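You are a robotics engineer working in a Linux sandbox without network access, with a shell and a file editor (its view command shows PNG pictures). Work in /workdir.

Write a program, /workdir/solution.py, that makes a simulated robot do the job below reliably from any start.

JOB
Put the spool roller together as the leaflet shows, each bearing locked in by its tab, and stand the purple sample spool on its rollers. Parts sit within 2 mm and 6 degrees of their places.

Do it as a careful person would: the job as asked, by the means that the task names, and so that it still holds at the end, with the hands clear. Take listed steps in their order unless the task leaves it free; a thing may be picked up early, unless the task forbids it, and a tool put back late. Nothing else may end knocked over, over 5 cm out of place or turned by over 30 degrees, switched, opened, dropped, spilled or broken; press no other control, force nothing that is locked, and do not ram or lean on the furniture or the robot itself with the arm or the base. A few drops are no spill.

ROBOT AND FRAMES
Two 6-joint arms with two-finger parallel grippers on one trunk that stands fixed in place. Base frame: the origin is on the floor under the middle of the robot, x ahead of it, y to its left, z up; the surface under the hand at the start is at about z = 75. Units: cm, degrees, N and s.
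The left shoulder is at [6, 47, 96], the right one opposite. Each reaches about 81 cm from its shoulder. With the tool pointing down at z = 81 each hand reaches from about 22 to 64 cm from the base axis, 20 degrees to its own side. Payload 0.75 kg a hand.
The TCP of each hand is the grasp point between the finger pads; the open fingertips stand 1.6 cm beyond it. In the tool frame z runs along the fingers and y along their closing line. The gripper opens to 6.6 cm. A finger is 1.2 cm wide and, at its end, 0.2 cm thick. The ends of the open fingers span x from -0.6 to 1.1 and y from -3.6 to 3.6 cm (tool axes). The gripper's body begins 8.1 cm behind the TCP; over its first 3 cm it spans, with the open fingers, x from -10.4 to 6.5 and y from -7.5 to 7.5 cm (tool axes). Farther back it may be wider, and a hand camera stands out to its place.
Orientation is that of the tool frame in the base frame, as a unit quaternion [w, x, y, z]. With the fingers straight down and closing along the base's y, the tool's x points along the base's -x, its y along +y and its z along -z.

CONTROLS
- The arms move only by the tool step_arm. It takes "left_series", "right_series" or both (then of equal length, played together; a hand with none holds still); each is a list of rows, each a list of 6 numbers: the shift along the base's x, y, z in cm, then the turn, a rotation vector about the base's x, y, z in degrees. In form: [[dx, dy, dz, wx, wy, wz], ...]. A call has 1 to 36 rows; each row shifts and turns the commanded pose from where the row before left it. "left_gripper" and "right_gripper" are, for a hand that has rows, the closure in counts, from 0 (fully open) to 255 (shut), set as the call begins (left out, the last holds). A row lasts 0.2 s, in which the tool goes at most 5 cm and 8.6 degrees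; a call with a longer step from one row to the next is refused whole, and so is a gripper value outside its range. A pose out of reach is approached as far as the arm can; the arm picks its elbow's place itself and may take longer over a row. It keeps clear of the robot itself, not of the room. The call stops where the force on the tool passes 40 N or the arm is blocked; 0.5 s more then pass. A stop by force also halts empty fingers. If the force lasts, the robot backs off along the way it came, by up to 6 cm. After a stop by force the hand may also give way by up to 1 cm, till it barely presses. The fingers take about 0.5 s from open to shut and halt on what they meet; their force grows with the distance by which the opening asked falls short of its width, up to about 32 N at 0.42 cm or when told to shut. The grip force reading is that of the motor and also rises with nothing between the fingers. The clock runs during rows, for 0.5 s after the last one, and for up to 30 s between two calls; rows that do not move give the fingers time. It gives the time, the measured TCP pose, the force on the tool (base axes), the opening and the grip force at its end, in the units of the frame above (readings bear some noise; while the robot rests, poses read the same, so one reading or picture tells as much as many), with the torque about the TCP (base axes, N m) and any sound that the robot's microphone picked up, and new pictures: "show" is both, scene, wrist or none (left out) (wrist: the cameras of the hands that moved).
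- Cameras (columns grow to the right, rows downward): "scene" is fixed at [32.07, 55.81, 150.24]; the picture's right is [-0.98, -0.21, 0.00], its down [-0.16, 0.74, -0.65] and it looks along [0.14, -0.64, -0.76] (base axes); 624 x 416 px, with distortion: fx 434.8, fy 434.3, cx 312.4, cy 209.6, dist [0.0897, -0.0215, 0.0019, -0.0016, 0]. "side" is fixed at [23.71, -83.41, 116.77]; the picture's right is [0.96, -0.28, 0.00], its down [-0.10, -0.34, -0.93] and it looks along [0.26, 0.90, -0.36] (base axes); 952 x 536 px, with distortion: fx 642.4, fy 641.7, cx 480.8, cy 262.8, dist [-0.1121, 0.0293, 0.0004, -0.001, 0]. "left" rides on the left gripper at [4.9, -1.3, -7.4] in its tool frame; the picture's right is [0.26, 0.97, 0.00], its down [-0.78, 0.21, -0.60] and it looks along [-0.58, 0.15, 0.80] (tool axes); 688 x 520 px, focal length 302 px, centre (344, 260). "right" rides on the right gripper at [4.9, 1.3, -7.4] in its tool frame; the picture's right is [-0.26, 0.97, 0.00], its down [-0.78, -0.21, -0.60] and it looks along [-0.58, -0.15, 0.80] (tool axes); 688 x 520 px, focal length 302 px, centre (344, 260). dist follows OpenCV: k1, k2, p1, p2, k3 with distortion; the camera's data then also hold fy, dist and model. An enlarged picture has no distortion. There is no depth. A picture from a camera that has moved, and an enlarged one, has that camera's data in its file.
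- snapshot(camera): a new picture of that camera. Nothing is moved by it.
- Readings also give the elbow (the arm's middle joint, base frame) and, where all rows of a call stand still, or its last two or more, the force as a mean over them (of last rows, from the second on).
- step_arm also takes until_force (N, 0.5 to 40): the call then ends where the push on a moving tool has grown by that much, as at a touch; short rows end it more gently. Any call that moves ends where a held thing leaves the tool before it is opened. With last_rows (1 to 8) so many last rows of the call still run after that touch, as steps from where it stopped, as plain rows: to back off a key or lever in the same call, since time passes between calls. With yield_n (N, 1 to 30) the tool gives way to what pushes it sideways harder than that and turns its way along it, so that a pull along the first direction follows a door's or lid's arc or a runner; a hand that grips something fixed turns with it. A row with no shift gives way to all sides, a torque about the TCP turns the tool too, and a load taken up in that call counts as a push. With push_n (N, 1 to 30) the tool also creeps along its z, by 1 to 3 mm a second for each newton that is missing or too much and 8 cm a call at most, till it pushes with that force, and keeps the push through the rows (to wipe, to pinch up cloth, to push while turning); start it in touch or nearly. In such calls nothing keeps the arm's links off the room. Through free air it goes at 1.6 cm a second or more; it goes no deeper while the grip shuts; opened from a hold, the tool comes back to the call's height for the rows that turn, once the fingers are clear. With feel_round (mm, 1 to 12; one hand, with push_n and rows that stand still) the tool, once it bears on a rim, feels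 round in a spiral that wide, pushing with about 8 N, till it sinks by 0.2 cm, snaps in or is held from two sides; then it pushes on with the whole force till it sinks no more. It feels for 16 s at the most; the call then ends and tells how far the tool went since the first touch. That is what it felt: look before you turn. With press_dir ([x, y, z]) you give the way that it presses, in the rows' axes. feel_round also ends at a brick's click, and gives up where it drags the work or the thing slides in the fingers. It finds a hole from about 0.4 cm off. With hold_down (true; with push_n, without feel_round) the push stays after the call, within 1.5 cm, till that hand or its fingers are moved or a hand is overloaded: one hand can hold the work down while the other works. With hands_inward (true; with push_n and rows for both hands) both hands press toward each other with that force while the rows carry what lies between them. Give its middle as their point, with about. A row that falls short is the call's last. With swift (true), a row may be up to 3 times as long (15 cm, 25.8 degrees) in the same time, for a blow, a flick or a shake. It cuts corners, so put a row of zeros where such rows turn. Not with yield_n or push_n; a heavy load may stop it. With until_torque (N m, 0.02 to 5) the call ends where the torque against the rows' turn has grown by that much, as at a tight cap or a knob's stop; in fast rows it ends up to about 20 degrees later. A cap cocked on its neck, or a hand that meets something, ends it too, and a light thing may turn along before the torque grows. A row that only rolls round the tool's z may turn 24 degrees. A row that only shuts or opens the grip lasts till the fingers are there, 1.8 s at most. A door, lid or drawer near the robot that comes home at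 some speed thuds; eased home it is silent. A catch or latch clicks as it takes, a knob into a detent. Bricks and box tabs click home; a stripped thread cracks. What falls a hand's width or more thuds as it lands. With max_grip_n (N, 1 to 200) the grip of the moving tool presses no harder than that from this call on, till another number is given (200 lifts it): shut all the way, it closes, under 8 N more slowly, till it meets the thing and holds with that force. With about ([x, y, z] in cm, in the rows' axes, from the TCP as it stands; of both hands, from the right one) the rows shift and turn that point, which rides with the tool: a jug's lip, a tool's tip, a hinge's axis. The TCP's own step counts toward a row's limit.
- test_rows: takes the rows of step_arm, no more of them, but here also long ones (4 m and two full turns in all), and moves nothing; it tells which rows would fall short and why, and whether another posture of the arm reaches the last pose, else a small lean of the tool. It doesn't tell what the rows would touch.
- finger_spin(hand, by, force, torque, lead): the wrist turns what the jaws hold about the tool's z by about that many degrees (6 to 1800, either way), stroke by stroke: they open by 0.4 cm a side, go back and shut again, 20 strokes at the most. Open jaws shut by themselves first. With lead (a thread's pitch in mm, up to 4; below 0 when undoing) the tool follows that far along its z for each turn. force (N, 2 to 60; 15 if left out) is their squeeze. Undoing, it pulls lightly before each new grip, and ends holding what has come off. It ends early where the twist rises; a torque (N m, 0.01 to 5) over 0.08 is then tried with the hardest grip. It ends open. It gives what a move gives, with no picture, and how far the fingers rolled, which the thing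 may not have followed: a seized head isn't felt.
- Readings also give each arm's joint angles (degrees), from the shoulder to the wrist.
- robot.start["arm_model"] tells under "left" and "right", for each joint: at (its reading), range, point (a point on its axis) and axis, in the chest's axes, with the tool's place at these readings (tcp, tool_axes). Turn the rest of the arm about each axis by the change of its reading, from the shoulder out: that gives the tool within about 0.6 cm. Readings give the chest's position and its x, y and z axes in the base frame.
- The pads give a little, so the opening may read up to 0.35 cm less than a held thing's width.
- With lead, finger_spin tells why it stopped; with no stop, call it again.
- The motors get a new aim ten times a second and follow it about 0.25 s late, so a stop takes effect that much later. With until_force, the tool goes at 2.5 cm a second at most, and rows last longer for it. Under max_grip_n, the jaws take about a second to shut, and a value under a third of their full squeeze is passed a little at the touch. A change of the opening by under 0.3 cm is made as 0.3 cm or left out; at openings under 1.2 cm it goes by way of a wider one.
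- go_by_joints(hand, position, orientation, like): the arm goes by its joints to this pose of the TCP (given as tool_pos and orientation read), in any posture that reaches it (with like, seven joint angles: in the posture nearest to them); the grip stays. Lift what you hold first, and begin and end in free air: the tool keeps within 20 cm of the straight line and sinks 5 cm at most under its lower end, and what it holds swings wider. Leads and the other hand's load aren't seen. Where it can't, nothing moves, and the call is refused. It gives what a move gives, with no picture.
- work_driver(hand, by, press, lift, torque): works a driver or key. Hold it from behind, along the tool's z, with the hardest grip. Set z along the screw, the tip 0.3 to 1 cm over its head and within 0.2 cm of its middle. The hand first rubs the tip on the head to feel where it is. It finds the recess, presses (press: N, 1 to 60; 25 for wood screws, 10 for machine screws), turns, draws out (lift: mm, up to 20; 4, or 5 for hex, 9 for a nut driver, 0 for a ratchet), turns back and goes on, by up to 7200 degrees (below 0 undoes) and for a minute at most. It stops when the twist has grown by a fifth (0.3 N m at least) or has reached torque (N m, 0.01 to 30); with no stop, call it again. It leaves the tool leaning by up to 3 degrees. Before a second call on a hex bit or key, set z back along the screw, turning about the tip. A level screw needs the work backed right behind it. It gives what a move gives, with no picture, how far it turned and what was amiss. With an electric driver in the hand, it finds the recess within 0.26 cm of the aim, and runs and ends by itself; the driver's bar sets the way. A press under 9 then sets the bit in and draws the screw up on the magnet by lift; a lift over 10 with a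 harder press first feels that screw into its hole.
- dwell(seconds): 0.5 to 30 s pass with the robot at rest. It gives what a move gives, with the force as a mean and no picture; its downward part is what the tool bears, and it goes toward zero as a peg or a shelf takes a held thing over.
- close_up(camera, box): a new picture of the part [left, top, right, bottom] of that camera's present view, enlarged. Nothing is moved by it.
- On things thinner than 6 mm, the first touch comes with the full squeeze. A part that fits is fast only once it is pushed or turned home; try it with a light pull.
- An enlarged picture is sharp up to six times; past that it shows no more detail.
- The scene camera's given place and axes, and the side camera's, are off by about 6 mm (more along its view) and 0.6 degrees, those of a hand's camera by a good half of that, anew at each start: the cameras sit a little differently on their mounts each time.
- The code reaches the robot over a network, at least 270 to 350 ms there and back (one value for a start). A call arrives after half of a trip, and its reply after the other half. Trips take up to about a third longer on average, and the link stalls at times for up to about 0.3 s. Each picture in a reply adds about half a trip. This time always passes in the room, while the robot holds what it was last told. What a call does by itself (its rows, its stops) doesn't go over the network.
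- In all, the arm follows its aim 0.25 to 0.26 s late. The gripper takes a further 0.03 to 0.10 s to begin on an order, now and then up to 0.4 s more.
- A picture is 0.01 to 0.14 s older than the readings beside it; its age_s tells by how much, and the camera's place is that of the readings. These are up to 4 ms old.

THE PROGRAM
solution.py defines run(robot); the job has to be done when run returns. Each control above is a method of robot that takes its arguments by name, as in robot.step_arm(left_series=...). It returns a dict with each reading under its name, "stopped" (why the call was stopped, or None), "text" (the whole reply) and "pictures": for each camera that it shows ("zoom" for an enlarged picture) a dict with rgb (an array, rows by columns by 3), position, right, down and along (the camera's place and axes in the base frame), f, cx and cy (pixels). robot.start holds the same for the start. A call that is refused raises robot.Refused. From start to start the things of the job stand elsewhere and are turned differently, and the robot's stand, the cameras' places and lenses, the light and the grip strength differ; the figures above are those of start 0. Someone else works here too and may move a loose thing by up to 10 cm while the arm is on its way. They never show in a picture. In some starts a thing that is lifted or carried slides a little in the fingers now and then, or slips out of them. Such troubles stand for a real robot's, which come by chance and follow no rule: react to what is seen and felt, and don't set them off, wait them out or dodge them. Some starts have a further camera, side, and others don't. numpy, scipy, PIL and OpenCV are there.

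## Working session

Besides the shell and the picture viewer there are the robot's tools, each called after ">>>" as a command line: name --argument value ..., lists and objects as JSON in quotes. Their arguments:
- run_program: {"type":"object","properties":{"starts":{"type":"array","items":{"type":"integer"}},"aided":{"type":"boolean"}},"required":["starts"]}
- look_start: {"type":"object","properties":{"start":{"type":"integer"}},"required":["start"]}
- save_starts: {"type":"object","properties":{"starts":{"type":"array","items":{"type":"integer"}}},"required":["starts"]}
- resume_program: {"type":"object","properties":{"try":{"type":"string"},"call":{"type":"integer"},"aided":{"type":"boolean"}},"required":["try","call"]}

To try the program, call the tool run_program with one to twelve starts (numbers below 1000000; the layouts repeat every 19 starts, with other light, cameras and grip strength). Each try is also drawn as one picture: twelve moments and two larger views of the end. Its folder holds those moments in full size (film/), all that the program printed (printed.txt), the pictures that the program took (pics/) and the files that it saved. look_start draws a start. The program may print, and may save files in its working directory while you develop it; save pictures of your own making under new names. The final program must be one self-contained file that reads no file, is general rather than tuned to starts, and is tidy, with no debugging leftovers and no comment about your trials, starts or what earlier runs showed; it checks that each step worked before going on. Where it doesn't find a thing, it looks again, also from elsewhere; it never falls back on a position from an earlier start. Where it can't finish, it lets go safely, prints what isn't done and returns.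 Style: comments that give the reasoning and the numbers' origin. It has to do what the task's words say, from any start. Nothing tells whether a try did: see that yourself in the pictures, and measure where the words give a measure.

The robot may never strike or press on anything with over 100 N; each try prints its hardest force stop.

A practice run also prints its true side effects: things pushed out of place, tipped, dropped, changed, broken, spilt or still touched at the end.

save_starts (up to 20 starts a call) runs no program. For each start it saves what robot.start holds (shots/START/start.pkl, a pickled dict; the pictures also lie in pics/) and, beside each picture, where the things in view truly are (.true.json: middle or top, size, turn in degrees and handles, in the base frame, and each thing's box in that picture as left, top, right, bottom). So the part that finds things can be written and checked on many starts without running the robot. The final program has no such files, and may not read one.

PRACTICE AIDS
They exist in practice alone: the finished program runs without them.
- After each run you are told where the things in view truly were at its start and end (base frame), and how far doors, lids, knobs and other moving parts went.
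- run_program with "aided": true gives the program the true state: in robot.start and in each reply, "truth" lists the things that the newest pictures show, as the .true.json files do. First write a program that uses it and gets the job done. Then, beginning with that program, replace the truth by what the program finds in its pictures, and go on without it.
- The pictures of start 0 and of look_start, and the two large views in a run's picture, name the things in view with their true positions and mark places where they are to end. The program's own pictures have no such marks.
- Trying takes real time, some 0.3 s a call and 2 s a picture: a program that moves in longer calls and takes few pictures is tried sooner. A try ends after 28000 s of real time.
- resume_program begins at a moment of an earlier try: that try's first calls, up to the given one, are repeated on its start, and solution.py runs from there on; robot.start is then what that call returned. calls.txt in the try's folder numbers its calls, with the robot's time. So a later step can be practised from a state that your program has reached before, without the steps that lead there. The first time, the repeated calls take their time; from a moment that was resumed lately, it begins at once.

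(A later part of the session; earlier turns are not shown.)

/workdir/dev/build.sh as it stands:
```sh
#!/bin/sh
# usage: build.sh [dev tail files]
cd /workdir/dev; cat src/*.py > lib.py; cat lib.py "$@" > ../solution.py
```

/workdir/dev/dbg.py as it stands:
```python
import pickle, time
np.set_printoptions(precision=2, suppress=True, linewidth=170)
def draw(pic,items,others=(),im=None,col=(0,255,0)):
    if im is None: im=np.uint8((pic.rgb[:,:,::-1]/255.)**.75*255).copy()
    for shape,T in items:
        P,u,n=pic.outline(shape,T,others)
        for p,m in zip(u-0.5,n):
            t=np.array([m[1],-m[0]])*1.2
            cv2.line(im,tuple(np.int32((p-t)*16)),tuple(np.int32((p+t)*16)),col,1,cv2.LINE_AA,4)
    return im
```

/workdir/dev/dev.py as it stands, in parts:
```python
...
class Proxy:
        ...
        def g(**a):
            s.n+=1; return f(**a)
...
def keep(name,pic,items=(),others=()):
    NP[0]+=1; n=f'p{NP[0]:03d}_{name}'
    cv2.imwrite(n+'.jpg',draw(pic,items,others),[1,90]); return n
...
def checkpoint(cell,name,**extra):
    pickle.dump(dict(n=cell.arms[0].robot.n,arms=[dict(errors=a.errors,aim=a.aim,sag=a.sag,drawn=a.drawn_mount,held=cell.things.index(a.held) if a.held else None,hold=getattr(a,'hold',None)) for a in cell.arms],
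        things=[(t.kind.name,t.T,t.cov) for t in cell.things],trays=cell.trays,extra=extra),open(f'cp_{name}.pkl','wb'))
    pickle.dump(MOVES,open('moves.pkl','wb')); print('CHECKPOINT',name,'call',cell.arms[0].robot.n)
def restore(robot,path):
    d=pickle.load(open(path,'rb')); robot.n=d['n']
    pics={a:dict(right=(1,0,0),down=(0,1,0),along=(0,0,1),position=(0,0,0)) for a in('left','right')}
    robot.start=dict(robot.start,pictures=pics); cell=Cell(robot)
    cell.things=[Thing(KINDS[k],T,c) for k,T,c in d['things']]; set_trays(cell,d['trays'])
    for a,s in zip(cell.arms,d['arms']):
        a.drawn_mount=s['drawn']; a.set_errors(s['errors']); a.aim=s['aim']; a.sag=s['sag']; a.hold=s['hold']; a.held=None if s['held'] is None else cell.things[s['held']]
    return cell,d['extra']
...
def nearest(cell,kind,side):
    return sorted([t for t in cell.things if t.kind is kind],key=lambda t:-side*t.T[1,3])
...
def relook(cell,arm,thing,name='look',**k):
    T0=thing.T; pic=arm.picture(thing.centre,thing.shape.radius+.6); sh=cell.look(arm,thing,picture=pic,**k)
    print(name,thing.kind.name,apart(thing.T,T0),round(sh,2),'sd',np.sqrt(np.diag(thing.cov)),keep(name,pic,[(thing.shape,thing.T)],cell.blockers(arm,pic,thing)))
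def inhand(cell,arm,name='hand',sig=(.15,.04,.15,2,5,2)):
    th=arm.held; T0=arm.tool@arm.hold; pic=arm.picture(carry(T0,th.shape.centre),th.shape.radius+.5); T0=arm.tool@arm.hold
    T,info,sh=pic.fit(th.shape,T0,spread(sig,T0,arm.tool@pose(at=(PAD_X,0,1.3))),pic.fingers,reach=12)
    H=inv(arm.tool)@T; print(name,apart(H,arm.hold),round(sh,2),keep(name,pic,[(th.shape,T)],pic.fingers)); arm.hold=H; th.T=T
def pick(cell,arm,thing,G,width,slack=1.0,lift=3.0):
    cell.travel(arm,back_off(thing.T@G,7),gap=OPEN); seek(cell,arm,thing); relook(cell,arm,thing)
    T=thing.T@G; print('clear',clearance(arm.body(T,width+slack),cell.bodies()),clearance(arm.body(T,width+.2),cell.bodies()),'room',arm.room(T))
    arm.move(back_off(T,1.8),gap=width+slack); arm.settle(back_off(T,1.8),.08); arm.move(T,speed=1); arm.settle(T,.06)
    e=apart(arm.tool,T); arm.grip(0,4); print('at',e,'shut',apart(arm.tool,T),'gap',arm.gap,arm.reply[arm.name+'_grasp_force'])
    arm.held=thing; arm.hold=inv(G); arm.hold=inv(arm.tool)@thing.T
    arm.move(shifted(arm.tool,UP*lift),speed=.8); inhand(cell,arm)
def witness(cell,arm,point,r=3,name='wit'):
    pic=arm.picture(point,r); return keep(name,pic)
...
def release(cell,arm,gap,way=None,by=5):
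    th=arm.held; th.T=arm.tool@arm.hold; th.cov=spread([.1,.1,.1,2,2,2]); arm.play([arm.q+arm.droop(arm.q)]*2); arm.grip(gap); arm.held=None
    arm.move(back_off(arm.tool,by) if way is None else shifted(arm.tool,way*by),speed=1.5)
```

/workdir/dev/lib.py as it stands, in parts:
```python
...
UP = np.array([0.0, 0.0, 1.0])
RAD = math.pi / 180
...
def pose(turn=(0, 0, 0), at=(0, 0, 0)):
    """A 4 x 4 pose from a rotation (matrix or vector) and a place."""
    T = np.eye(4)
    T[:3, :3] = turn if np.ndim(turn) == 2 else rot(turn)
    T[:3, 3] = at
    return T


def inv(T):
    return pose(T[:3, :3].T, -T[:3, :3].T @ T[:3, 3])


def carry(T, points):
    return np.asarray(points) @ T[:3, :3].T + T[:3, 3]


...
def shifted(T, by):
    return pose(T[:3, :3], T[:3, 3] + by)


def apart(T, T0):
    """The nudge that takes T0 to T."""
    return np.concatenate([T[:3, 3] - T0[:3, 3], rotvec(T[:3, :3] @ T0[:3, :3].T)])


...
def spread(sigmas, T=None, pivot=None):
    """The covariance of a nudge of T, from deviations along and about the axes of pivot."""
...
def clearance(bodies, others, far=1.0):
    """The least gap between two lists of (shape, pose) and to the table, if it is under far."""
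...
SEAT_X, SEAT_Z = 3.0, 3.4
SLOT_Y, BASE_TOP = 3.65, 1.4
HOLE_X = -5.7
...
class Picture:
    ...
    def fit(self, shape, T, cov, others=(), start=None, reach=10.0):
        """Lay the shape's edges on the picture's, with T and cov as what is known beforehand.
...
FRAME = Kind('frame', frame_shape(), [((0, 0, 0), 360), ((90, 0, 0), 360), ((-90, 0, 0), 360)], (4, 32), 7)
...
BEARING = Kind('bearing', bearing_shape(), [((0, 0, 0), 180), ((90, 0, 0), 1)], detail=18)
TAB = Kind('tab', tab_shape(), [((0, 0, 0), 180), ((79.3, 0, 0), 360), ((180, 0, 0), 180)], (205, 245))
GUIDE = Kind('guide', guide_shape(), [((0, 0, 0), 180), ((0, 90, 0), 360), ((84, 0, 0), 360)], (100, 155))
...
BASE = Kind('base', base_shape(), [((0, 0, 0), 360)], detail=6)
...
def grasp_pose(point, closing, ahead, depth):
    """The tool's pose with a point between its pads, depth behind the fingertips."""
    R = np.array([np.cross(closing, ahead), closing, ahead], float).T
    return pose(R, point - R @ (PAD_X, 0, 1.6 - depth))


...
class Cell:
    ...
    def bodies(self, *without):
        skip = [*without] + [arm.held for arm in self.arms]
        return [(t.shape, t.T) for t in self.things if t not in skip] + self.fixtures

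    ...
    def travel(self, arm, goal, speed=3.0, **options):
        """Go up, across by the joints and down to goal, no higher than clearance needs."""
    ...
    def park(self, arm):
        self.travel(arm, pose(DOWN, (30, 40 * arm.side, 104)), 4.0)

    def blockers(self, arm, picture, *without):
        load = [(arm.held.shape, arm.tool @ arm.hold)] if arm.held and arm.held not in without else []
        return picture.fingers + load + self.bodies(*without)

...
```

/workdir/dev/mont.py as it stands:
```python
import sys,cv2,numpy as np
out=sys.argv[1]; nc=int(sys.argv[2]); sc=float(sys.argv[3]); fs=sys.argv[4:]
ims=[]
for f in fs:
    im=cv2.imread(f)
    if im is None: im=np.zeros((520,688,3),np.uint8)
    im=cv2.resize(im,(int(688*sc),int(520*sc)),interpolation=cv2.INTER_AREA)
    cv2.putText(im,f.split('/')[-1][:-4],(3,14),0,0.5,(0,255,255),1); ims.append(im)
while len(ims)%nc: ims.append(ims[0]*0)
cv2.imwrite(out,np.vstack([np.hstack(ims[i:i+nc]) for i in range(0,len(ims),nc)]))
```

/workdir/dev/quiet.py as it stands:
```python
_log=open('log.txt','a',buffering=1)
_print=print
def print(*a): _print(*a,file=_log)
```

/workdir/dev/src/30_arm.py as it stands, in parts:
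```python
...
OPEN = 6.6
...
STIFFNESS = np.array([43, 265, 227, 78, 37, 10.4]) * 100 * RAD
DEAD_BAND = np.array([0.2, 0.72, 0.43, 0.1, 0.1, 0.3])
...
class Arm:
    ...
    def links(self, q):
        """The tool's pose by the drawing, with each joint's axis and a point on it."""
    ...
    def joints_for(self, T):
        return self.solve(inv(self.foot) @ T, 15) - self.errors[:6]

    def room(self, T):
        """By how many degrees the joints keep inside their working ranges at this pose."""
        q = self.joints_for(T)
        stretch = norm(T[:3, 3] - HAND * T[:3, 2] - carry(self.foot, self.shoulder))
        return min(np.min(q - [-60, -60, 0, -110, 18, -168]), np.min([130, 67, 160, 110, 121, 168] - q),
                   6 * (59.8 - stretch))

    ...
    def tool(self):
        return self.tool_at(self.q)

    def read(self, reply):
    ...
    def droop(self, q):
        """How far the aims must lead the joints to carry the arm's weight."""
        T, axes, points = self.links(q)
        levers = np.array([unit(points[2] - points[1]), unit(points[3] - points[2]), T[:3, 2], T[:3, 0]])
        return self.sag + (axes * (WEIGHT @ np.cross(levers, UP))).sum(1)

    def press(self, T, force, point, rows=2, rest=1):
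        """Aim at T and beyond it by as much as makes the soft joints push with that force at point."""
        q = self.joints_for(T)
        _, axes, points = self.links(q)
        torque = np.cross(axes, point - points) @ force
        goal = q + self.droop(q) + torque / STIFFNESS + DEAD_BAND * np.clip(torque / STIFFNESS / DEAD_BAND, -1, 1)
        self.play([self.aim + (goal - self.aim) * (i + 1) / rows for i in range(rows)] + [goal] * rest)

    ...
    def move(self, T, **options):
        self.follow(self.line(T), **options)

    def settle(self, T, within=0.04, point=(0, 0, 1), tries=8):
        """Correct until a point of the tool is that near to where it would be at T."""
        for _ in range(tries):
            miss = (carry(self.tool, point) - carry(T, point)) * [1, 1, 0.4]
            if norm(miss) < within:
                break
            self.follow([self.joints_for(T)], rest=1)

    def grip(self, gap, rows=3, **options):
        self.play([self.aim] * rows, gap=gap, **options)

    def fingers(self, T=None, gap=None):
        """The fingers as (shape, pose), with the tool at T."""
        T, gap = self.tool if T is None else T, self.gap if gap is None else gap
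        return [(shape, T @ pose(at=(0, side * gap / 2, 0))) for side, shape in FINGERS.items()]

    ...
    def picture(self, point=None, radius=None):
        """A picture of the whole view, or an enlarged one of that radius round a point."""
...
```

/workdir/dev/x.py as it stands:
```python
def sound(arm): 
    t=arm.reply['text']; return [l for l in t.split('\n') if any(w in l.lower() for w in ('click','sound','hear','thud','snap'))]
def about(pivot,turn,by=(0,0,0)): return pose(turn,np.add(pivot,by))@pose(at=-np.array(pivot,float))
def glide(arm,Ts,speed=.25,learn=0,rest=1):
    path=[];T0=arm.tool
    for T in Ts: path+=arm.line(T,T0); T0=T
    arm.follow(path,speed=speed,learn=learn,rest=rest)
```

View /workdir/runs/012_start9/m.png

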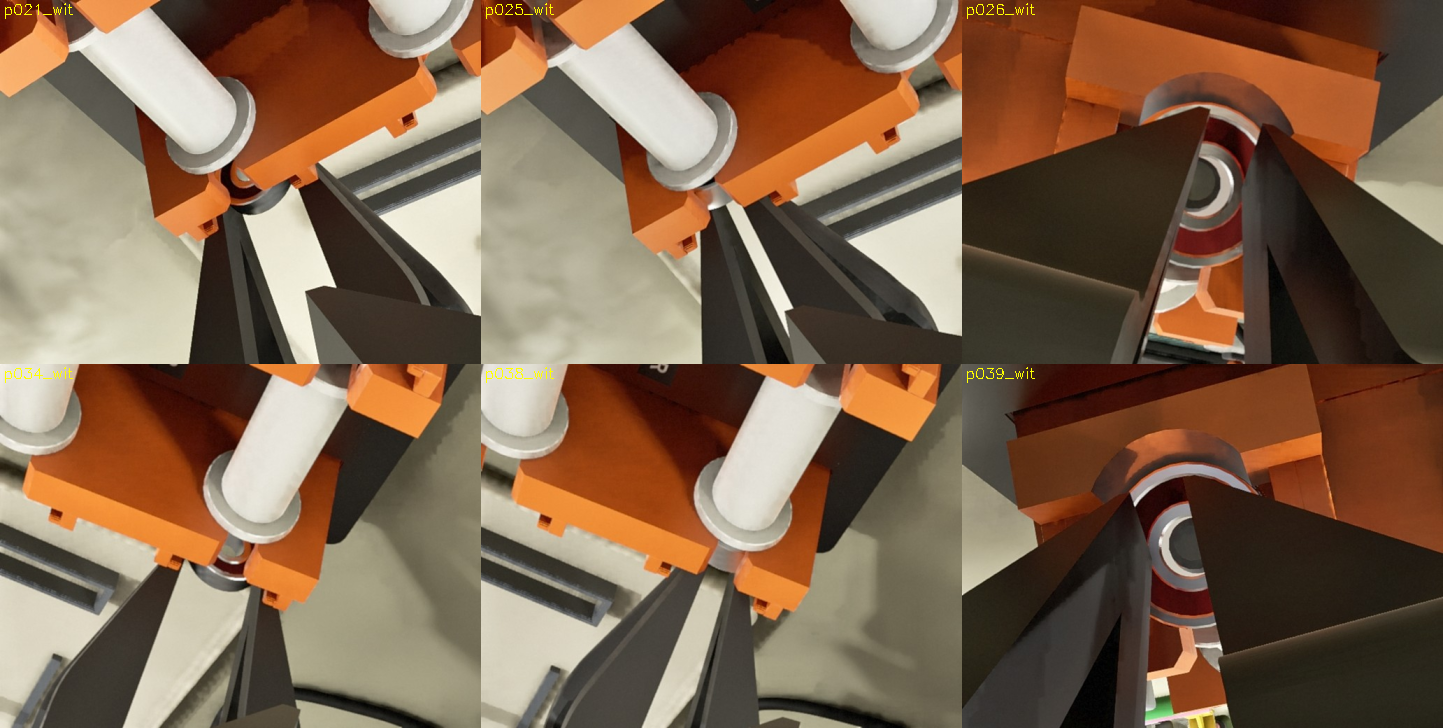

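```bash
cd /workdir/dev; cat >> x.py <<'EOF'
def both(cell,aimss):
    o={}
    for arm,aims in zip(cell.arms,aimss):
        poses=[arm.links(q)[0] for q in [arm.aim]+list(aims)]; o[arm.name+'_series']=[apart(b,a).tolist() for a,b in zip(poses,poses[1:])]; arm.aim=np.array(aims[-1])
    r=cell.arms[0].robot.step_arm(**o)
    for arm in cell.arms: arm.read(r)
    if r['stopped']: print('STOPPED',r['stopped'])
def pressaim(arm,T,force,point):
    q=arm.joints_for(T); _,axes,points=arm.links(q); tq=np.cross(axes,point-points)@force
    return q+arm.droop(q)+tq/STIFFNESS+DEAD_BAND*np.clip(tq/STIFFNESS/DEAD_BAND,-1,1)
EOF
cat > e10.py <<'EOF'
def run(robot):
    robot=Proxy(robot); cell,_=restore(robot,'/workdir/runs/012_start9/cp_bearingright.pkl')
    base=nearest(cell,BASE,1)[0]; frames=nearest(cell,FRAME,1); bes=sorted([t for t in cell.things if t.kind is BEARING and t.T[2,3]>78],key=lambda t:-t.T[1,3])
    lean=45; ahead=np.array([0,-math.sin(lean*RAD),-math.cos(lean*RAD)])
    P=grasp_pose(np.array([0,.35,0]),np.array([1,0,0.]),ahead,0)@pose(at=(.5,0,0))
    seat=lambda k,y,up=0: frames[k].T@pose(at=((1-2*k)*SEAT_X,y,SEAT_Z+up))
    def lookb(k):
        arm=cell.arms[k]; relook(cell,arm,frames[k],drift=(.3,.3,.05,1,1,2)); be=bes[k]; pic=arm.picture(seat(k,.6)[:3,3],2.0); res=[]
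        for y in (.2,.45,.7,.95):
            T,info,sh=pic.fit(be.shape,seat(k,y),spread([.03,.15,.03,2,2,2],seat(k,y)),cell.blockers(arm,pic,be),reach=8); res.append((round(sh,2),round(carry(inv(seat(k,0)),T[:3,3])[1],2),T))
        be.T=max(res,key=lambda r:r[0])[2]; print('bearing',[r[:2] for r in res],keep('be',pic,[(be.shape,be.T)],cell.blockers(arm,pic,be)))
    for k,arm in enumerate(cell.arms):
        cell.travel(arm,seat(k,4,3)@P,gap=OPEN); lookb(k)
        arm.move(seat(k,1.5)@P,gap=.8); arm.settle(seat(k,1.5)@P,.1,tries=3)
    checkpoint(cell,'prepush')
    for k,arm in enumerate(cell.arms): glide(arm,[seat(k,.9)@P])
    tip=lambda k: carry(inv(seat(k,0))@cell.arms[k].tool@inv(P),np.zeros(3))
    print('touch',tip(0),tip(1)); y=[.8,.8]
    for f in (2,4,7,10,14,18,24):
        goals=[pressaim(arm,seat(k,y[k])@P,-f*frames[k].T[:3,1],seat(k,.9)[:3,3]) for k,arm in enumerate(cell.arms)]
        both(cell,[[a.aim+(g-a.aim)*min(1,(i+1)/4) for i in range(6)] for a,g in zip(cell.arms,goals)])
        print(f,tip(0),tip(1),'sum %.2f'%(tip(0)[1]+tip(1)[1]),cell.arms[0].force,cell.arms[1].force,sound(cell.arms[0]))
        y=[(tip(0)[1]+tip(1)[1])/2]*2
        if f in(10,24): [witness(cell,a,seat(k,.5)[:3,3],2.5) for k,a in enumerate(cell.arms)]
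    goals=[a.q+a.droop(a.q) for a in cell.arms]; both(cell,[[a.aim+(g-a.aim)*min(1,(i+1)/6) for i in range(7)] for a,g in zip(cell.arms,goals)])
    print('eased',tip(0),tip(1))
    for k,arm in enumerate(cell.arms): arm.move(shifted(arm.tool,frames[k].T[:3,:3]@(0,1,.3)),speed=.5)
    for k,arm in enumerate(cell.arms): arm.move(seat(k,4,3)@P,gap=OPEN); lookb(k)
    checkpoint(cell,'pushed')
EOF
./build.sh dbg.py quiet.py dev.py x.py e10.py
```

```text
(no output)
```

>>> resume_program --try "012_start9" --call 298

```text
start 9: the program ran to its end; ended at 574 s after 33 calls; force stops 0; side effects: none; picture: runs/013_start9/film.png
truly, at the start (base frame, cm): roller base middle [35.3, -0.3, 75.7], turned -85.0 degrees; side frame middle [32.7, 12.9, 77.9], turned 88.0 degrees; roller middle [39.1, 21.0, 76.7], turned -92.0 degrees; small bearing middle [27.8, 18.4, 76.5], turned -92.0 degrees; locking tab middle [27.5, 23.2, 77.2], turned -92.0 degrees; small bearing middle [32.8, 18.2, 76.5], turned -92.0 degrees; locking tab middle [33.0, 23.0, 77.2], turned -92.0 degrees; side frame middle [32.0, -15.2, 77.9], turned -91.0 degrees; roller middle [38.1, -23.7, 76.7], turned -91.0 degrees; small bearing middle [26.9, -20.4, 76.5], turned -91.0 degrees; locking tab middle [26.3, -25.2, 77.2], turned -91.0 degrees; small bearing middle [31.9, -20.5, 76.5], turned -91.0 degrees; locking tab middle [31.8, -25.3, 77.2], turned -91.0 degrees; filament guide middle [33.3, 33.2, 77.7], turned -92.0 degrees; sample spool middle [31.7, -36.3, 82.0], turned -91.0 degrees; spool tray middle [31.8, -27.5, 75.6], turned -91.0 degrees
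truly, at the end (base frame, cm): roller base middle [35.3, -0.5, 75.7], turned -86.0 degrees; side frame middle [34.9, 3.7, 77.9], turned 94.0 degrees; roller middle [32.2, -0.7, 78.8], turned -86.0 degrees; small bearing middle [27.7, 18.7, 76.5], turned -92.0 degrees; locking tab middle [27.3, 23.5, 77.2], turned -92.0 degrees; small bearing middle [37.9, 4.0, 78.8], turned -81.0 degrees; locking tab middle [32.8, 23.3, 77.2], turned -92.0 degrees; side frame middle [35.6, -4.8, 77.9], turned -85.0 degrees; roller middle [38.3, -0.3, 78.8], turned -86.0 degrees; small bearing middle [26.7, -20.5, 76.5], turned -91.0 degrees; locking tab middle [26.1, -25.3, 77.2], turned -91.0 degrees; small bearing middle [38.6, -4.8, 78.8], turned -84.0 degrees; locking tab middle [31.6, -25.3, 77.2], turned -91.0 degrees; filament guide middle [33.2, 33.5, 77.7], turned -92.0 degrees; sample spool middle [31.5, -36.3, 82.0], turned -91.0 degrees; soldering iron cord middle [55.8, -17.7, 75.6]
```

```bash
cd /workdir/runs/013_start9; cut -c1-170 log.txt | sed 's/sd \[.*\]//; s/np.float64//g'; python3 ../../dev/mont.py m.png 4 0.6 $(ls p0*_be.jpg) $(ls p0*wit.jpg)
```

```text
look frame [ 0.29 -0.08 -0.   -0.02 -0.37  1.64] 0.91  p001_look
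bearing [((0.43), (0.18)), ((0.42), (0.2)), ((0.88), (0.76)), ((0.88), (0.77))] p002_be
look frame [ 0.43  0.05 -0.01 -0.09  0.04  0.92] 0.91  p003_look
bearing [((0.83), (0.55)), ((0.81), (0.56)), ((0.84), (0.58)), ((0.38), (1.06))] p004_be
CHECKPOINT prepush call 309
touch [0.05 1.01 0.09] [-0.01  0.92 -0.02]
2 [-0.45  0.53  0.23] [0.24 0.5  0.15] sum 1.03 [0.1 1.7 0. ] [ 1.4 -1.  -0.5] []
4 [-0.42  0.44  0.31] [0.26 0.49 0.12] sum 0.93 [-2.1  7.7 -0.3] [-0.8 -8.4  0.5] []
7 [-0.4   0.46  0.28] [0.25 0.47 0.16] sum 0.93 [-5.4 15.9  1.7] [ -0.5 -13.8  -0.2] []
10 [-0.37  0.44  0.3 ] [0.23 0.47 0.16] sum 0.91 [-2.4 21.3  2.8] [  1.6 -20.5   0.6] []
14 [-0.43  0.43  0.3 ] [0.38 0.47 0.16] sum 0.89 [-2.6 24.4  1.5] [  5.  -24.9   0.1] []
STOPPED stopped in row 3 (right hand): the arm was blocked (hand on something outside); the commanded pose is now the measured one
18 [-0.39  0.41  0.32] [0.32 0.54 0.16] sum 0.95 [ 0.6  1.4 -0.2] [ 0.2 -1.7 -0.4] []
24 [-0.74  0.43  0.21] [0.79 0.52 0.14] sum 0.95 [ 4.4  3.8 -1.6] [ 7.5 -3.5  0. ] []
eased [ 4.52  4.77 -1.43] [-5.37  6.71 -1.25]
look frame [-0.34  0.02 -0.01 -0.17 -0.   -1.08] 0.93  p009_look
bearing [((0.49), (0.07)), ((0.9), (0.59)), ((0.89), (0.64)), ((0.88), (0.66))] p010_be
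look frame [-0.47 -0.02  0.01  0.13  0.12  0.31] 0.96  p011_look
bearing [(0.0, (0.2)), ((0.74), (0.37)), ((0.91), (0.77)), ((0.79), (0.87))] p012_be
CHECKPOINT pushed call 331
```

View /workdir/runs/013_start9/m.png

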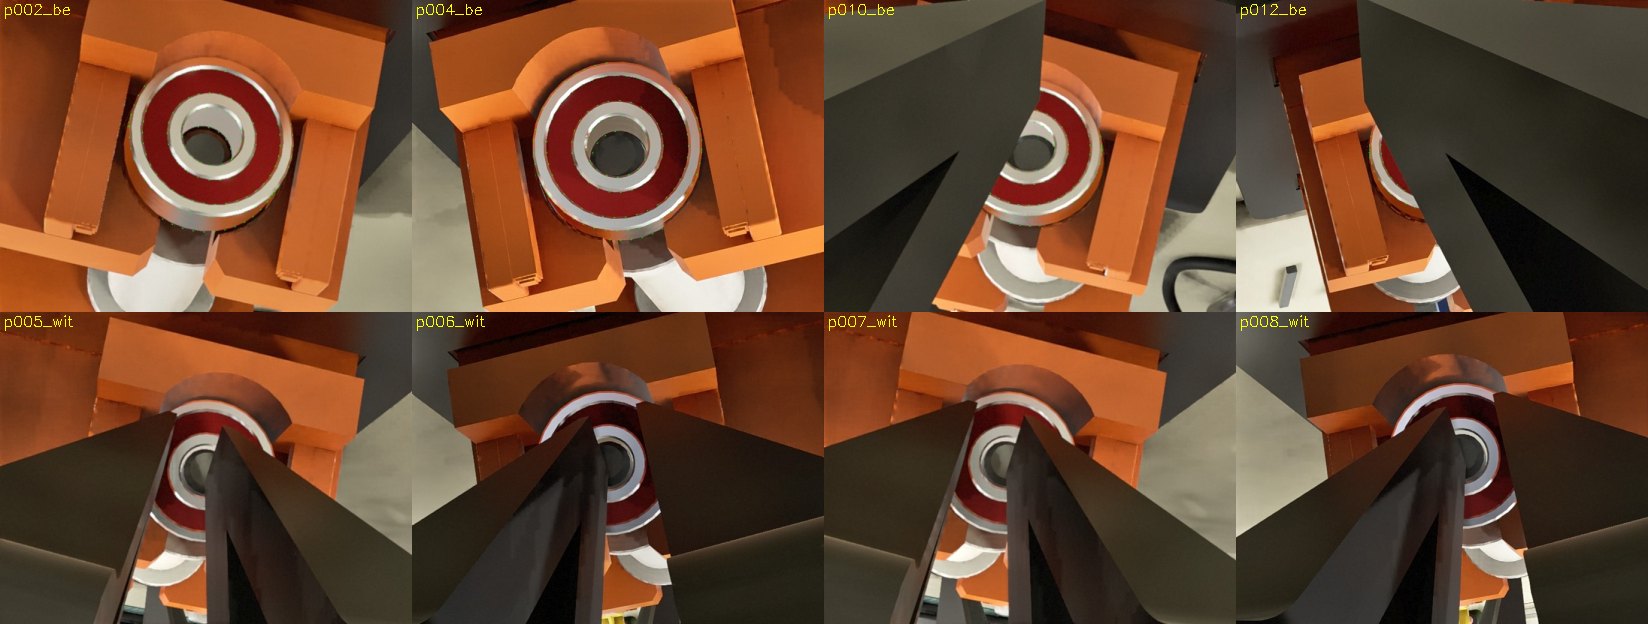

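```bash
cd /workdir/dev; cat > e11.py <<'EOF'
def run(robot):
    robot=Proxy(robot); cell,_=restore(robot,'/workdir/runs/013_start9/cp_prepush.pkl')
    base=nearest(cell,BASE,1)[0]; frames=nearest(cell,FRAME,1); bes=sorted([t for t in cell.things if t.kind is BEARING and t.T[2,3]>78],key=lambda t:-t.T[1,3])
    lean=48; ahead=np.array([0,-math.sin(lean*RAD),-math.cos(lean*RAD)]); cl=np.cross([1,0,0],ahead)
    seat=lambda k,y,up=0: frames[k].T@pose(at=((1-2*k)*SEAT_X,y,SEAT_Z+up))
    Ps=[]
    for k,arm in enumerate(cell.arms):
        c=[grasp_pose(np.array([0,.35+.1,-.11]),m*cl,ahead,0) for m in (1,-1)]; print([arm.room(seat(k,.2)@P) for P in c],[clearance(arm.fingers(seat(k,.15)@P,0),cell.bodies(*cell.things)+[(FRAME.shape,frames[k].T)]) for P in c])
        Ps.append(max(c,key=lambda P:-abs(arm.joints_for(seat(k,.2)@P)[5])))
    def lookb(k):
        arm=cell.arms[k]; relook(cell,arm,frames[k],drift=(.3,.3,.05,1,1,2)); be=bes[k]; pic=arm.picture(seat(k,.6)[:3,3],2.0); res=[]
        for y in (.2,.45,.7,.95):
            T,info,sh=pic.fit(be.shape,seat(k,y),spread([.03,.15,.03,2,2,2],seat(k,y)),cell.blockers(arm,pic,be),reach=8); res.append((round(float(sh),2),round(float(carry(inv(seat(k,0)),T[:3,3])[1]),2),T))
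        be.T=max(res,key=lambda r:r[0])[2]; print('bearing',[r[:2] for r in res],keep('be',pic,[(be.shape,be.T)],cell.blockers(arm,pic,be)))
    for k,arm in enumerate(cell.arms):
        arm.move(shifted(arm.tool,frames[k].T[:3,:3]@(0,2.5,2))); arm.move(seat(k,4,2.5)@Ps[k],gap=OPEN); lookb(k)
        arm.move(seat(k,2.5,1)@Ps[k],gap=0); arm.move(seat(k,1.3)@Ps[k]); arm.settle(seat(k,1.3)@Ps[k],.1,tries=3)
    checkpoint(cell,'prepush')
    tip=lambda k: carry(inv(seat(k,0))@cell.arms[k].tool@inv(Ps[k]),np.zeros(3))
    def go(goals): both(cell,[[a.aim+(g-a.aim)*min(1,(i+1)/3) for i in range(4)] for a,g in zip(cell.arms,goals)])
    off=np.zeros((2,3))
    for y,f in ((.9,0),(.6,0),(.4,0),(.2,0),(.1,0),(0,0),(0,1),(0,2),(0,4),(0,6),(0,9),(0,12)):
        goals=[]
        for k,arm in enumerate(cell.arms):
            T=seat(k,y)@pose(at=off[k])@Ps[k]; q=arm.joints_for(T); _,axes,points=arm.links(q); tq=np.cross(axes,seat(k,.5)[:3,3]-points)@(-f*frames[k].T[:3,1])
            way=np.sign(arm.joints_for(seat(k,y-.5)@Ps[k])-arm.joints_for(seat(k,y)@Ps[k]))
            goals.append(q+arm.droop(q)+tq/STIFFNESS+DEAD_BAND*way)
        go(goals)
        print(y,f,tip(0),tip(1),'sum %.2f'%(tip(0)[1]+tip(1)[1]),cell.arms[0].force,cell.arms[1].force,sound(cell.arms[0]))
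        for k in (0,1): off[k]-=tip(k)*[.8,0,.5]
        if (y,f) in((.2,0),(0,12)): [witness(cell,a,seat(k,.5)[:3,3],2.5) for k,a in enumerate(cell.arms)]
    go([a.q+a.droop(a.q) for a in cell.arms])
    print('eased',tip(0),tip(1))
    for k,arm in enumerate(cell.arms): arm.move(shifted(arm.tool,frames[k].T[:3,:3]@(0,1,.3)),speed=.5)
    for k,arm in enumerate(cell.arms): arm.move(seat(k,4,2.5)@Ps[k]); arm.grip(OPEN); lookb(k)
    checkpoint(cell,'pushed')
EOF
./build.sh dbg.py quiet.py dev.py x.py e11.py
```

```text
(no output)
```

>>> resume_program --try "013_start9" --call 309

```text
start 9: the program ran to its end; ended at 595 s after 41 calls; force stops 0; side effects: none; picture: runs/014_start9/film.png
truly, at the start (base frame, cm): roller base middle [35.3, -0.3, 75.7], turned -85.0 degrees; side frame middle [32.7, 12.9, 77.9], turned 88.0 degrees; roller middle [39.1, 21.0, 76.7], turned -92.0 degrees; small bearing middle [27.8, 18.4, 76.5], turned -92.0 degrees; locking tab middle [27.5, 23.2, 77.2], turned -92.0 degrees; small bearing middle [32.8, 18.2, 76.5], turned -92.0 degrees; locking tab middle [33.0, 23.0, 77.2], turned -92.0 degrees; side frame middle [32.0, -15.2, 77.9], turned -91.0 degrees; roller middle [38.1, -23.7, 76.7], turned -91.0 degrees; small bearing middle [26.9, -20.4, 76.5], turned -91.0 degrees; locking tab middle [26.3, -25.2, 77.2], turned -91.0 degrees; small bearing middle [31.9, -20.5, 76.5], turned -91.0 degrees; locking tab middle [31.8, -25.3, 77.2], turned -91.0 degrees; filament guide middle [33.3, 33.2, 77.7], turned -92.0 degrees; sample spool middle [31.7, -36.3, 82.0], turned -91.0 degrees; spool tray middle [31.8, -27.5, 75.6], turned -91.0 degrees
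truly, at the end (base frame, cm): roller base middle [35.7, -0.5, 75.7], turned -85.0 degrees; side frame middle [35.3, 3.8, 77.9], turned 95.0 degrees; roller middle [32.7, -0.8, 78.8], turned -85.0 degrees; small bearing middle [27.7, 18.7, 76.5], turned -92.0 degrees; locking tab middle [27.3, 23.5, 77.2], turned -92.0 degrees; small bearing middle [38.3, 3.6, 78.8], turned -85.0 degrees; locking tab middle [32.8, 23.3, 77.2], turned -92.0 degrees; side frame middle [36.1, -4.8, 77.9], turned -85.0 degrees; roller middle [38.7, -0.2, 78.8], turned -85.0 degrees; small bearing middle [26.7, -20.5, 76.5], turned -91.0 degrees; locking tab middle [26.1, -25.3, 77.2], turned -91.0 degrees; small bearing middle [39.0, -4.0, 78.8], turned -85.0 degrees; locking tab middle [31.6, -25.3, 77.2], turned -91.0 degrees; filament guide middle [33.2, 33.5, 77.7], turned -92.0 degrees; sample spool middle [31.5, -36.3, 82.0], turned -91.0 degrees; roller tray middle [32.9, 25.5, 75.6], turned -92.0 degrees
```

```bash
cd /workdir/runs/014_start9; cut -c1-170 log.txt | sed 's/sd \[.*\]//; s/np.float64//g'; python3 ../../dev/mont.py m.png 4 0.6 $(ls p0*_be.jpg) $(ls p0*wit.jpg)
```

```text
[(14.205191188043933), (13.78561344718253)] [(0.1222708333333351), (0.1222708333333351)]
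[(20.74133231004737), (22.272519589963544)] [(0.12227083333332733), (0.12227083333334843)]
look frame [-0.06  0.02  0.01  0.13  0.28 -0.46] 0.92  p001_look
bearing [(0.34, 0.18), (0.33, 0.41), (0.91, 0.84), (0.91, 0.85)] p002_be
look frame [ 0.01 -0.05 -0.05  0.3   0.38  0.49] 0.92  p003_look
bearing [(0.3, 0.21), (0.5, 0.52), (0.41, 0.63), (0.35, 0.98)] p004_be
CHECKPOINT prepush call 323
0.9 0 [0.01 1.05 0.01] [-0.1   1.09  0.  ] sum 2.14 [-2.2  3.3  1.1] [-2.8 -3.   1.5] []
0.6 0 [ 0.02  0.72 -0.01] [0.05 0.8  0.03] sum 1.52 [-2.5  3.7  2.1] [-1.8 -2.5  0.9] []
0.4 0 [ 0.04  0.62 -0.12] [-0.16  0.6   0.03] sum 1.23 [-2.5  3.6  1.4] [-2.9 -3.5  2. ] []
0.2 0 [ 0.18  0.59 -0.11] [-0.28  0.6   0.  ] sum 1.19 [-2.3  4.8  2.1] [-1.2 -4.1  2. ] []
0.1 0 [ 0.17  0.48 -0.09] [-0.25  0.54 -0.04] sum 1.02 [-1.1  3.2  2.2] [-0.9 -3.1  0.6] []
0 0 [ 0.17  0.43 -0.13] [-0.34  0.47 -0.04] sum 0.90 [-0.6  3.4  1.5] [ 1.2 -1.4  0. ] []
0 1 [-0.17  0.13 -0.15] [ 0.41  0.19 -0.4 ] sum 0.33 [-0.2  2.4  0.2] [ 2.7 -0.2 -0.7] []
0 2 [-0.37  0.11 -0.22] [ 0.42  0.2  -0.41] sum 0.32 [-2.6  6.8  2. ] [ 0.8 -2.7 -0.4] []
0 4 [-0.4   0.11 -0.22] [ 0.48  0.18 -0.3 ] sum 0.30 [-3.2 11.1  1.9] [-0.4 -9.3  0.1] []
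0 6 [-0.43  0.12 -0.17] [ 0.5   0.18 -0.18] sum 0.30 [-4.4 14.1  0.6] [ -2.4 -13.5  -1. ] []
0 9 [-0.39  0.23 -0.22] [0.42 0.04 0.01] sum 0.28 [-7.1 20.5  2.6] [ -2.7 -21.4  -0.6] []
0 12 [-0.38  0.23 -0.24] [ 0.4   0.03 -0.01] sum 0.26 [-8.7 29.6  3.8] [ -4.  -29.    2.9] []
eased [-0.36  0.19 -0.18] [ 0.41  0.15 -0.14]
look frame [ 0.11 -0.   -0.   -0.09 -0.01 -0.  ] 0.92  p009_look
bearing [(0.91, 0.15), (0.38, 0.37), (0.36, 0.71), (0.45, 0.88)] p010_be
look frame [ 0.02 -0.01  0.03 -0.08 -0.14 -0.21] 0.94  p011_look
bearing [(0.93, 0.16), (0.45, 0.37), (0.35, 0.7), (0.39, 1.01)] p012_be
CHECKPOINT pushed call 350
```

View /workdir/runs/014_start9/m.png

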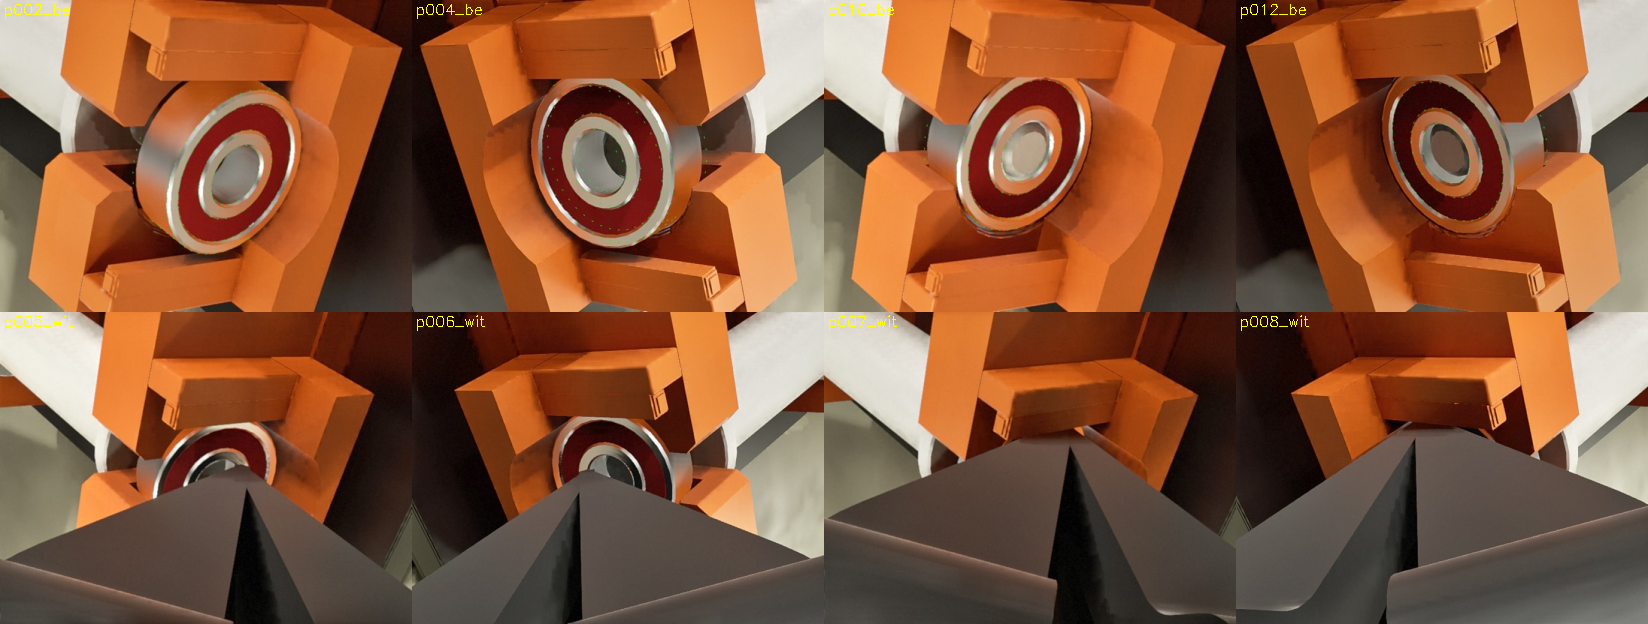

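```bash
cd /workdir/dev; cat >> x.py <<'EOF'
def pecks(cell,arm,ref,goal,rim,offsets):
    tool=lambda v: goal()@pose(at=v)@inv(arm.hold); pt=arm.hold[:3,3]; at=lambda: carry(inv(goal())@arm.tool,pt)
    for i,(x,y) in enumerate(offsets):
        if i%2==0:
            arm.move(tool((0,0,rim+1.2))); inhand(cell,arm); relook(cell,arm,ref,drift=(.15,.15,.03,.5,.5,1))
        arm.move(tool((x,y,rim+.6)),speed=1); glide(arm,[tool((x,y,rim+.2))]); a=at()
        glide(arm,[tool((x,y,rim-.2))]); b=at(); glide(arm,[tool((x,y,rim-.6))]); c=at()
        print('peck',(x,y),a,b,c,'IN' if c[2]<rim-.35 else 'rim',arm.force)
        glide(arm,[tool((c[0],c[1],rim+.4))],.5)
    arm.move(tool((0,0,rim+1.2))); inhand(cell,arm); relook(cell,arm,ref,drift=(.15,.15,.03,.5,.5,1))
    for k in range(6):
        arm.move(tool((0,0,rim+.6)),speed=1); glide(arm,[tool((0,0,rim-.6))]); c=at(); print('final',c)
        if c[2]<rim-.35: break
    else: return
    glide(arm,[tool((0,0,0))],.5); print('down',at(),arm.force,sound(arm))
    for f in (3,8): arm.press(arm.tool,-UP*f,goal()[:3,3]); print('F',f,at(),arm.force,sound(arm))
EOF
cat > e12.py <<'EOF'
def run(robot):
    robot=Proxy(robot); cell,_=restore(robot,'/workdir/runs/014_start9/cp_pushed.pkl')
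    base=nearest(cell,BASE,1)[0]; frames=nearest(cell,FRAME,1)
    base.T=frames[0].T@inv(pose(at=(0,SLOT_Y,.53)))
    for a in cell.arms: cell.park(a)
    offs=[(0,0),(0,.08),(0,-.08),(.08,0),(-.08,0),(0,.16),(0,-.16),(.16,0),(-.16,0),(.1,.1),(0,.25),(.25,0)]
    for k,arm in enumerate(cell.arms):
        s=arm.side; frame=frames[k]
        tab=max(nearest(cell,TAB,s)[:2],key=lambda b:b.T[0,3])
        if tab.T[1,1]*s<0: tab.T=tab.T@pose((0,0,180))
        if k==0: G=grasp_pose(np.array([0,0,3.0]),np.array([0,1.,0]),-UP,.4); w=1.2
        else: G=grasp_pose(np.array([0,0,3.0]),np.array([1.,0,0]),np.array([0,-math.sin(.26),-math.cos(.26)]),.4); w=2.2
        pick(cell,arm,tab,G,w,1.2)
        goal=lambda: frame.T@pose(at=(s*SEAT_X,.75,2.8))
        cell.travel(arm,shifted(goal(),UP*3.5)@inv(arm.hold)); inhand(cell,arm); relook(cell,arm,frame)
        pecks(cell,arm,frame,goal,2.2,offs)
        release(cell,arm,w+1,None,4); relook(cell,arm,frame); relook(cell,arm,tab); print('seated',apart(inv(goal())@tab.T,np.eye(4)))
        cell.park(arm); checkpoint(cell,'tab'+arm.name)
    arm=cell.arms[0]; g=nearest(cell,GUIDE,1)[0]
    G=grasp_pose(np.array([0,0,3.6]),np.array([1.,0,0]),-UP,.9)
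    pick(cell,arm,g,G,1.0,1.2)
    goal=lambda: base.T@pose(at=(HOLE_X,0,.53))
    cell.travel(arm,shifted(goal(),UP*6)@inv(arm.hold)); inhand(cell,arm); relook(cell,arm,base,drift=(.3,.3,.05,1,1,2)); checkpoint(cell,'guidehover')
    print('clear',clearance(arm.fingers(goal()@inv(arm.hold),1.6),cell.bodies()))
    pecks(cell,arm,base,goal,.9,offs)
    release(cell,arm,1.8,None,4); relook(cell,arm,g); print('seated',apart(inv(goal())@g.T,np.eye(4)))
    cell.park(arm); checkpoint(cell,'guide')
EOF
./build.sh dbg.py quiet.py dev.py x.py e12.py
```

```text
(no output)
```

>>> resume_program --try "014_start9" --call 350

```text
start 9: the program ran to its end; ended at 1179 s after 340 calls; force stops 0; side effects: none; picture: runs/015_start9/film.png
truly, at the start (base frame, cm): roller base middle [35.3, -0.3, 75.7], turned -85.0 degrees; side frame middle [32.7, 12.9, 77.9], turned 88.0 degrees; roller middle [39.1, 21.0, 76.7], turned -92.0 degrees; small bearing middle [27.8, 18.4, 76.5], turned -92.0 degrees; locking tab middle [27.5, 23.2, 77.2], turned -92.0 degrees; small bearing middle [32.8, 18.2, 76.5], turned -92.0 degrees; locking tab middle [33.0, 23.0, 77.2], turned -92.0 degrees; side frame middle [32.0, -15.2, 77.9], turned -91.0 degrees; roller middle [38.1, -23.7, 76.7], turned -91.0 degrees; small bearing middle [26.9, -20.4, 76.5], turned -91.0 degrees; locking tab middle [26.3, -25.2, 77.2], turned -91.0 degrees; small bearing middle [31.9, -20.5, 76.5], turned -91.0 degrees; locking tab middle [31.8, -25.3, 77.2], turned -91.0 degrees; filament guide middle [33.3, 33.2, 77.7], turned -92.0 degrees; sample spool middle [31.7, -36.3, 82.0], turned -91.0 degrees; spool tray middle [31.8, -27.5, 75.6], turned -91.0 degrees
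truly, at the end (base frame, cm): roller base middle [35.5, 0.0, 75.7], turned -88.0 degrees; side frame middle [35.3, 4.3, 77.9], turned 92.0 degrees; roller middle [32.6, -0.2, 78.8], turned -87.0 degrees; small bearing middle [27.6, 18.7, 76.5], turned -92.0 degrees; locking tab middle [27.2, 23.5, 77.2], turned -92.0 degrees; small bearing middle [38.4, 4.1, 78.8], turned -88.0 degrees; locking tab middle [35.9, 18.4, 75.9], turned -99.0 degrees; side frame middle [35.7, -4.3, 77.9], turned -87.0 degrees; roller middle [38.5, 0.1, 78.8], turned -87.0 degrees; small bearing middle [26.6, -20.5, 76.5], turned -91.0 degrees; locking tab middle [26.0, -25.3, 77.2], turned -91.0 degrees; small bearing middle [38.7, -3.8, 78.8], turned -87.0 degrees; locking tab middle [42.6, -8.2, 76.6], turned 32.0 degrees; filament guide middle [30.0, 0.9, 77.8], turned -89.0 degrees; sample spool middle [31.4, -36.4, 82.0], turned -91.0 degrees; red lead middle [33.3, -52.0, 75.2]
```

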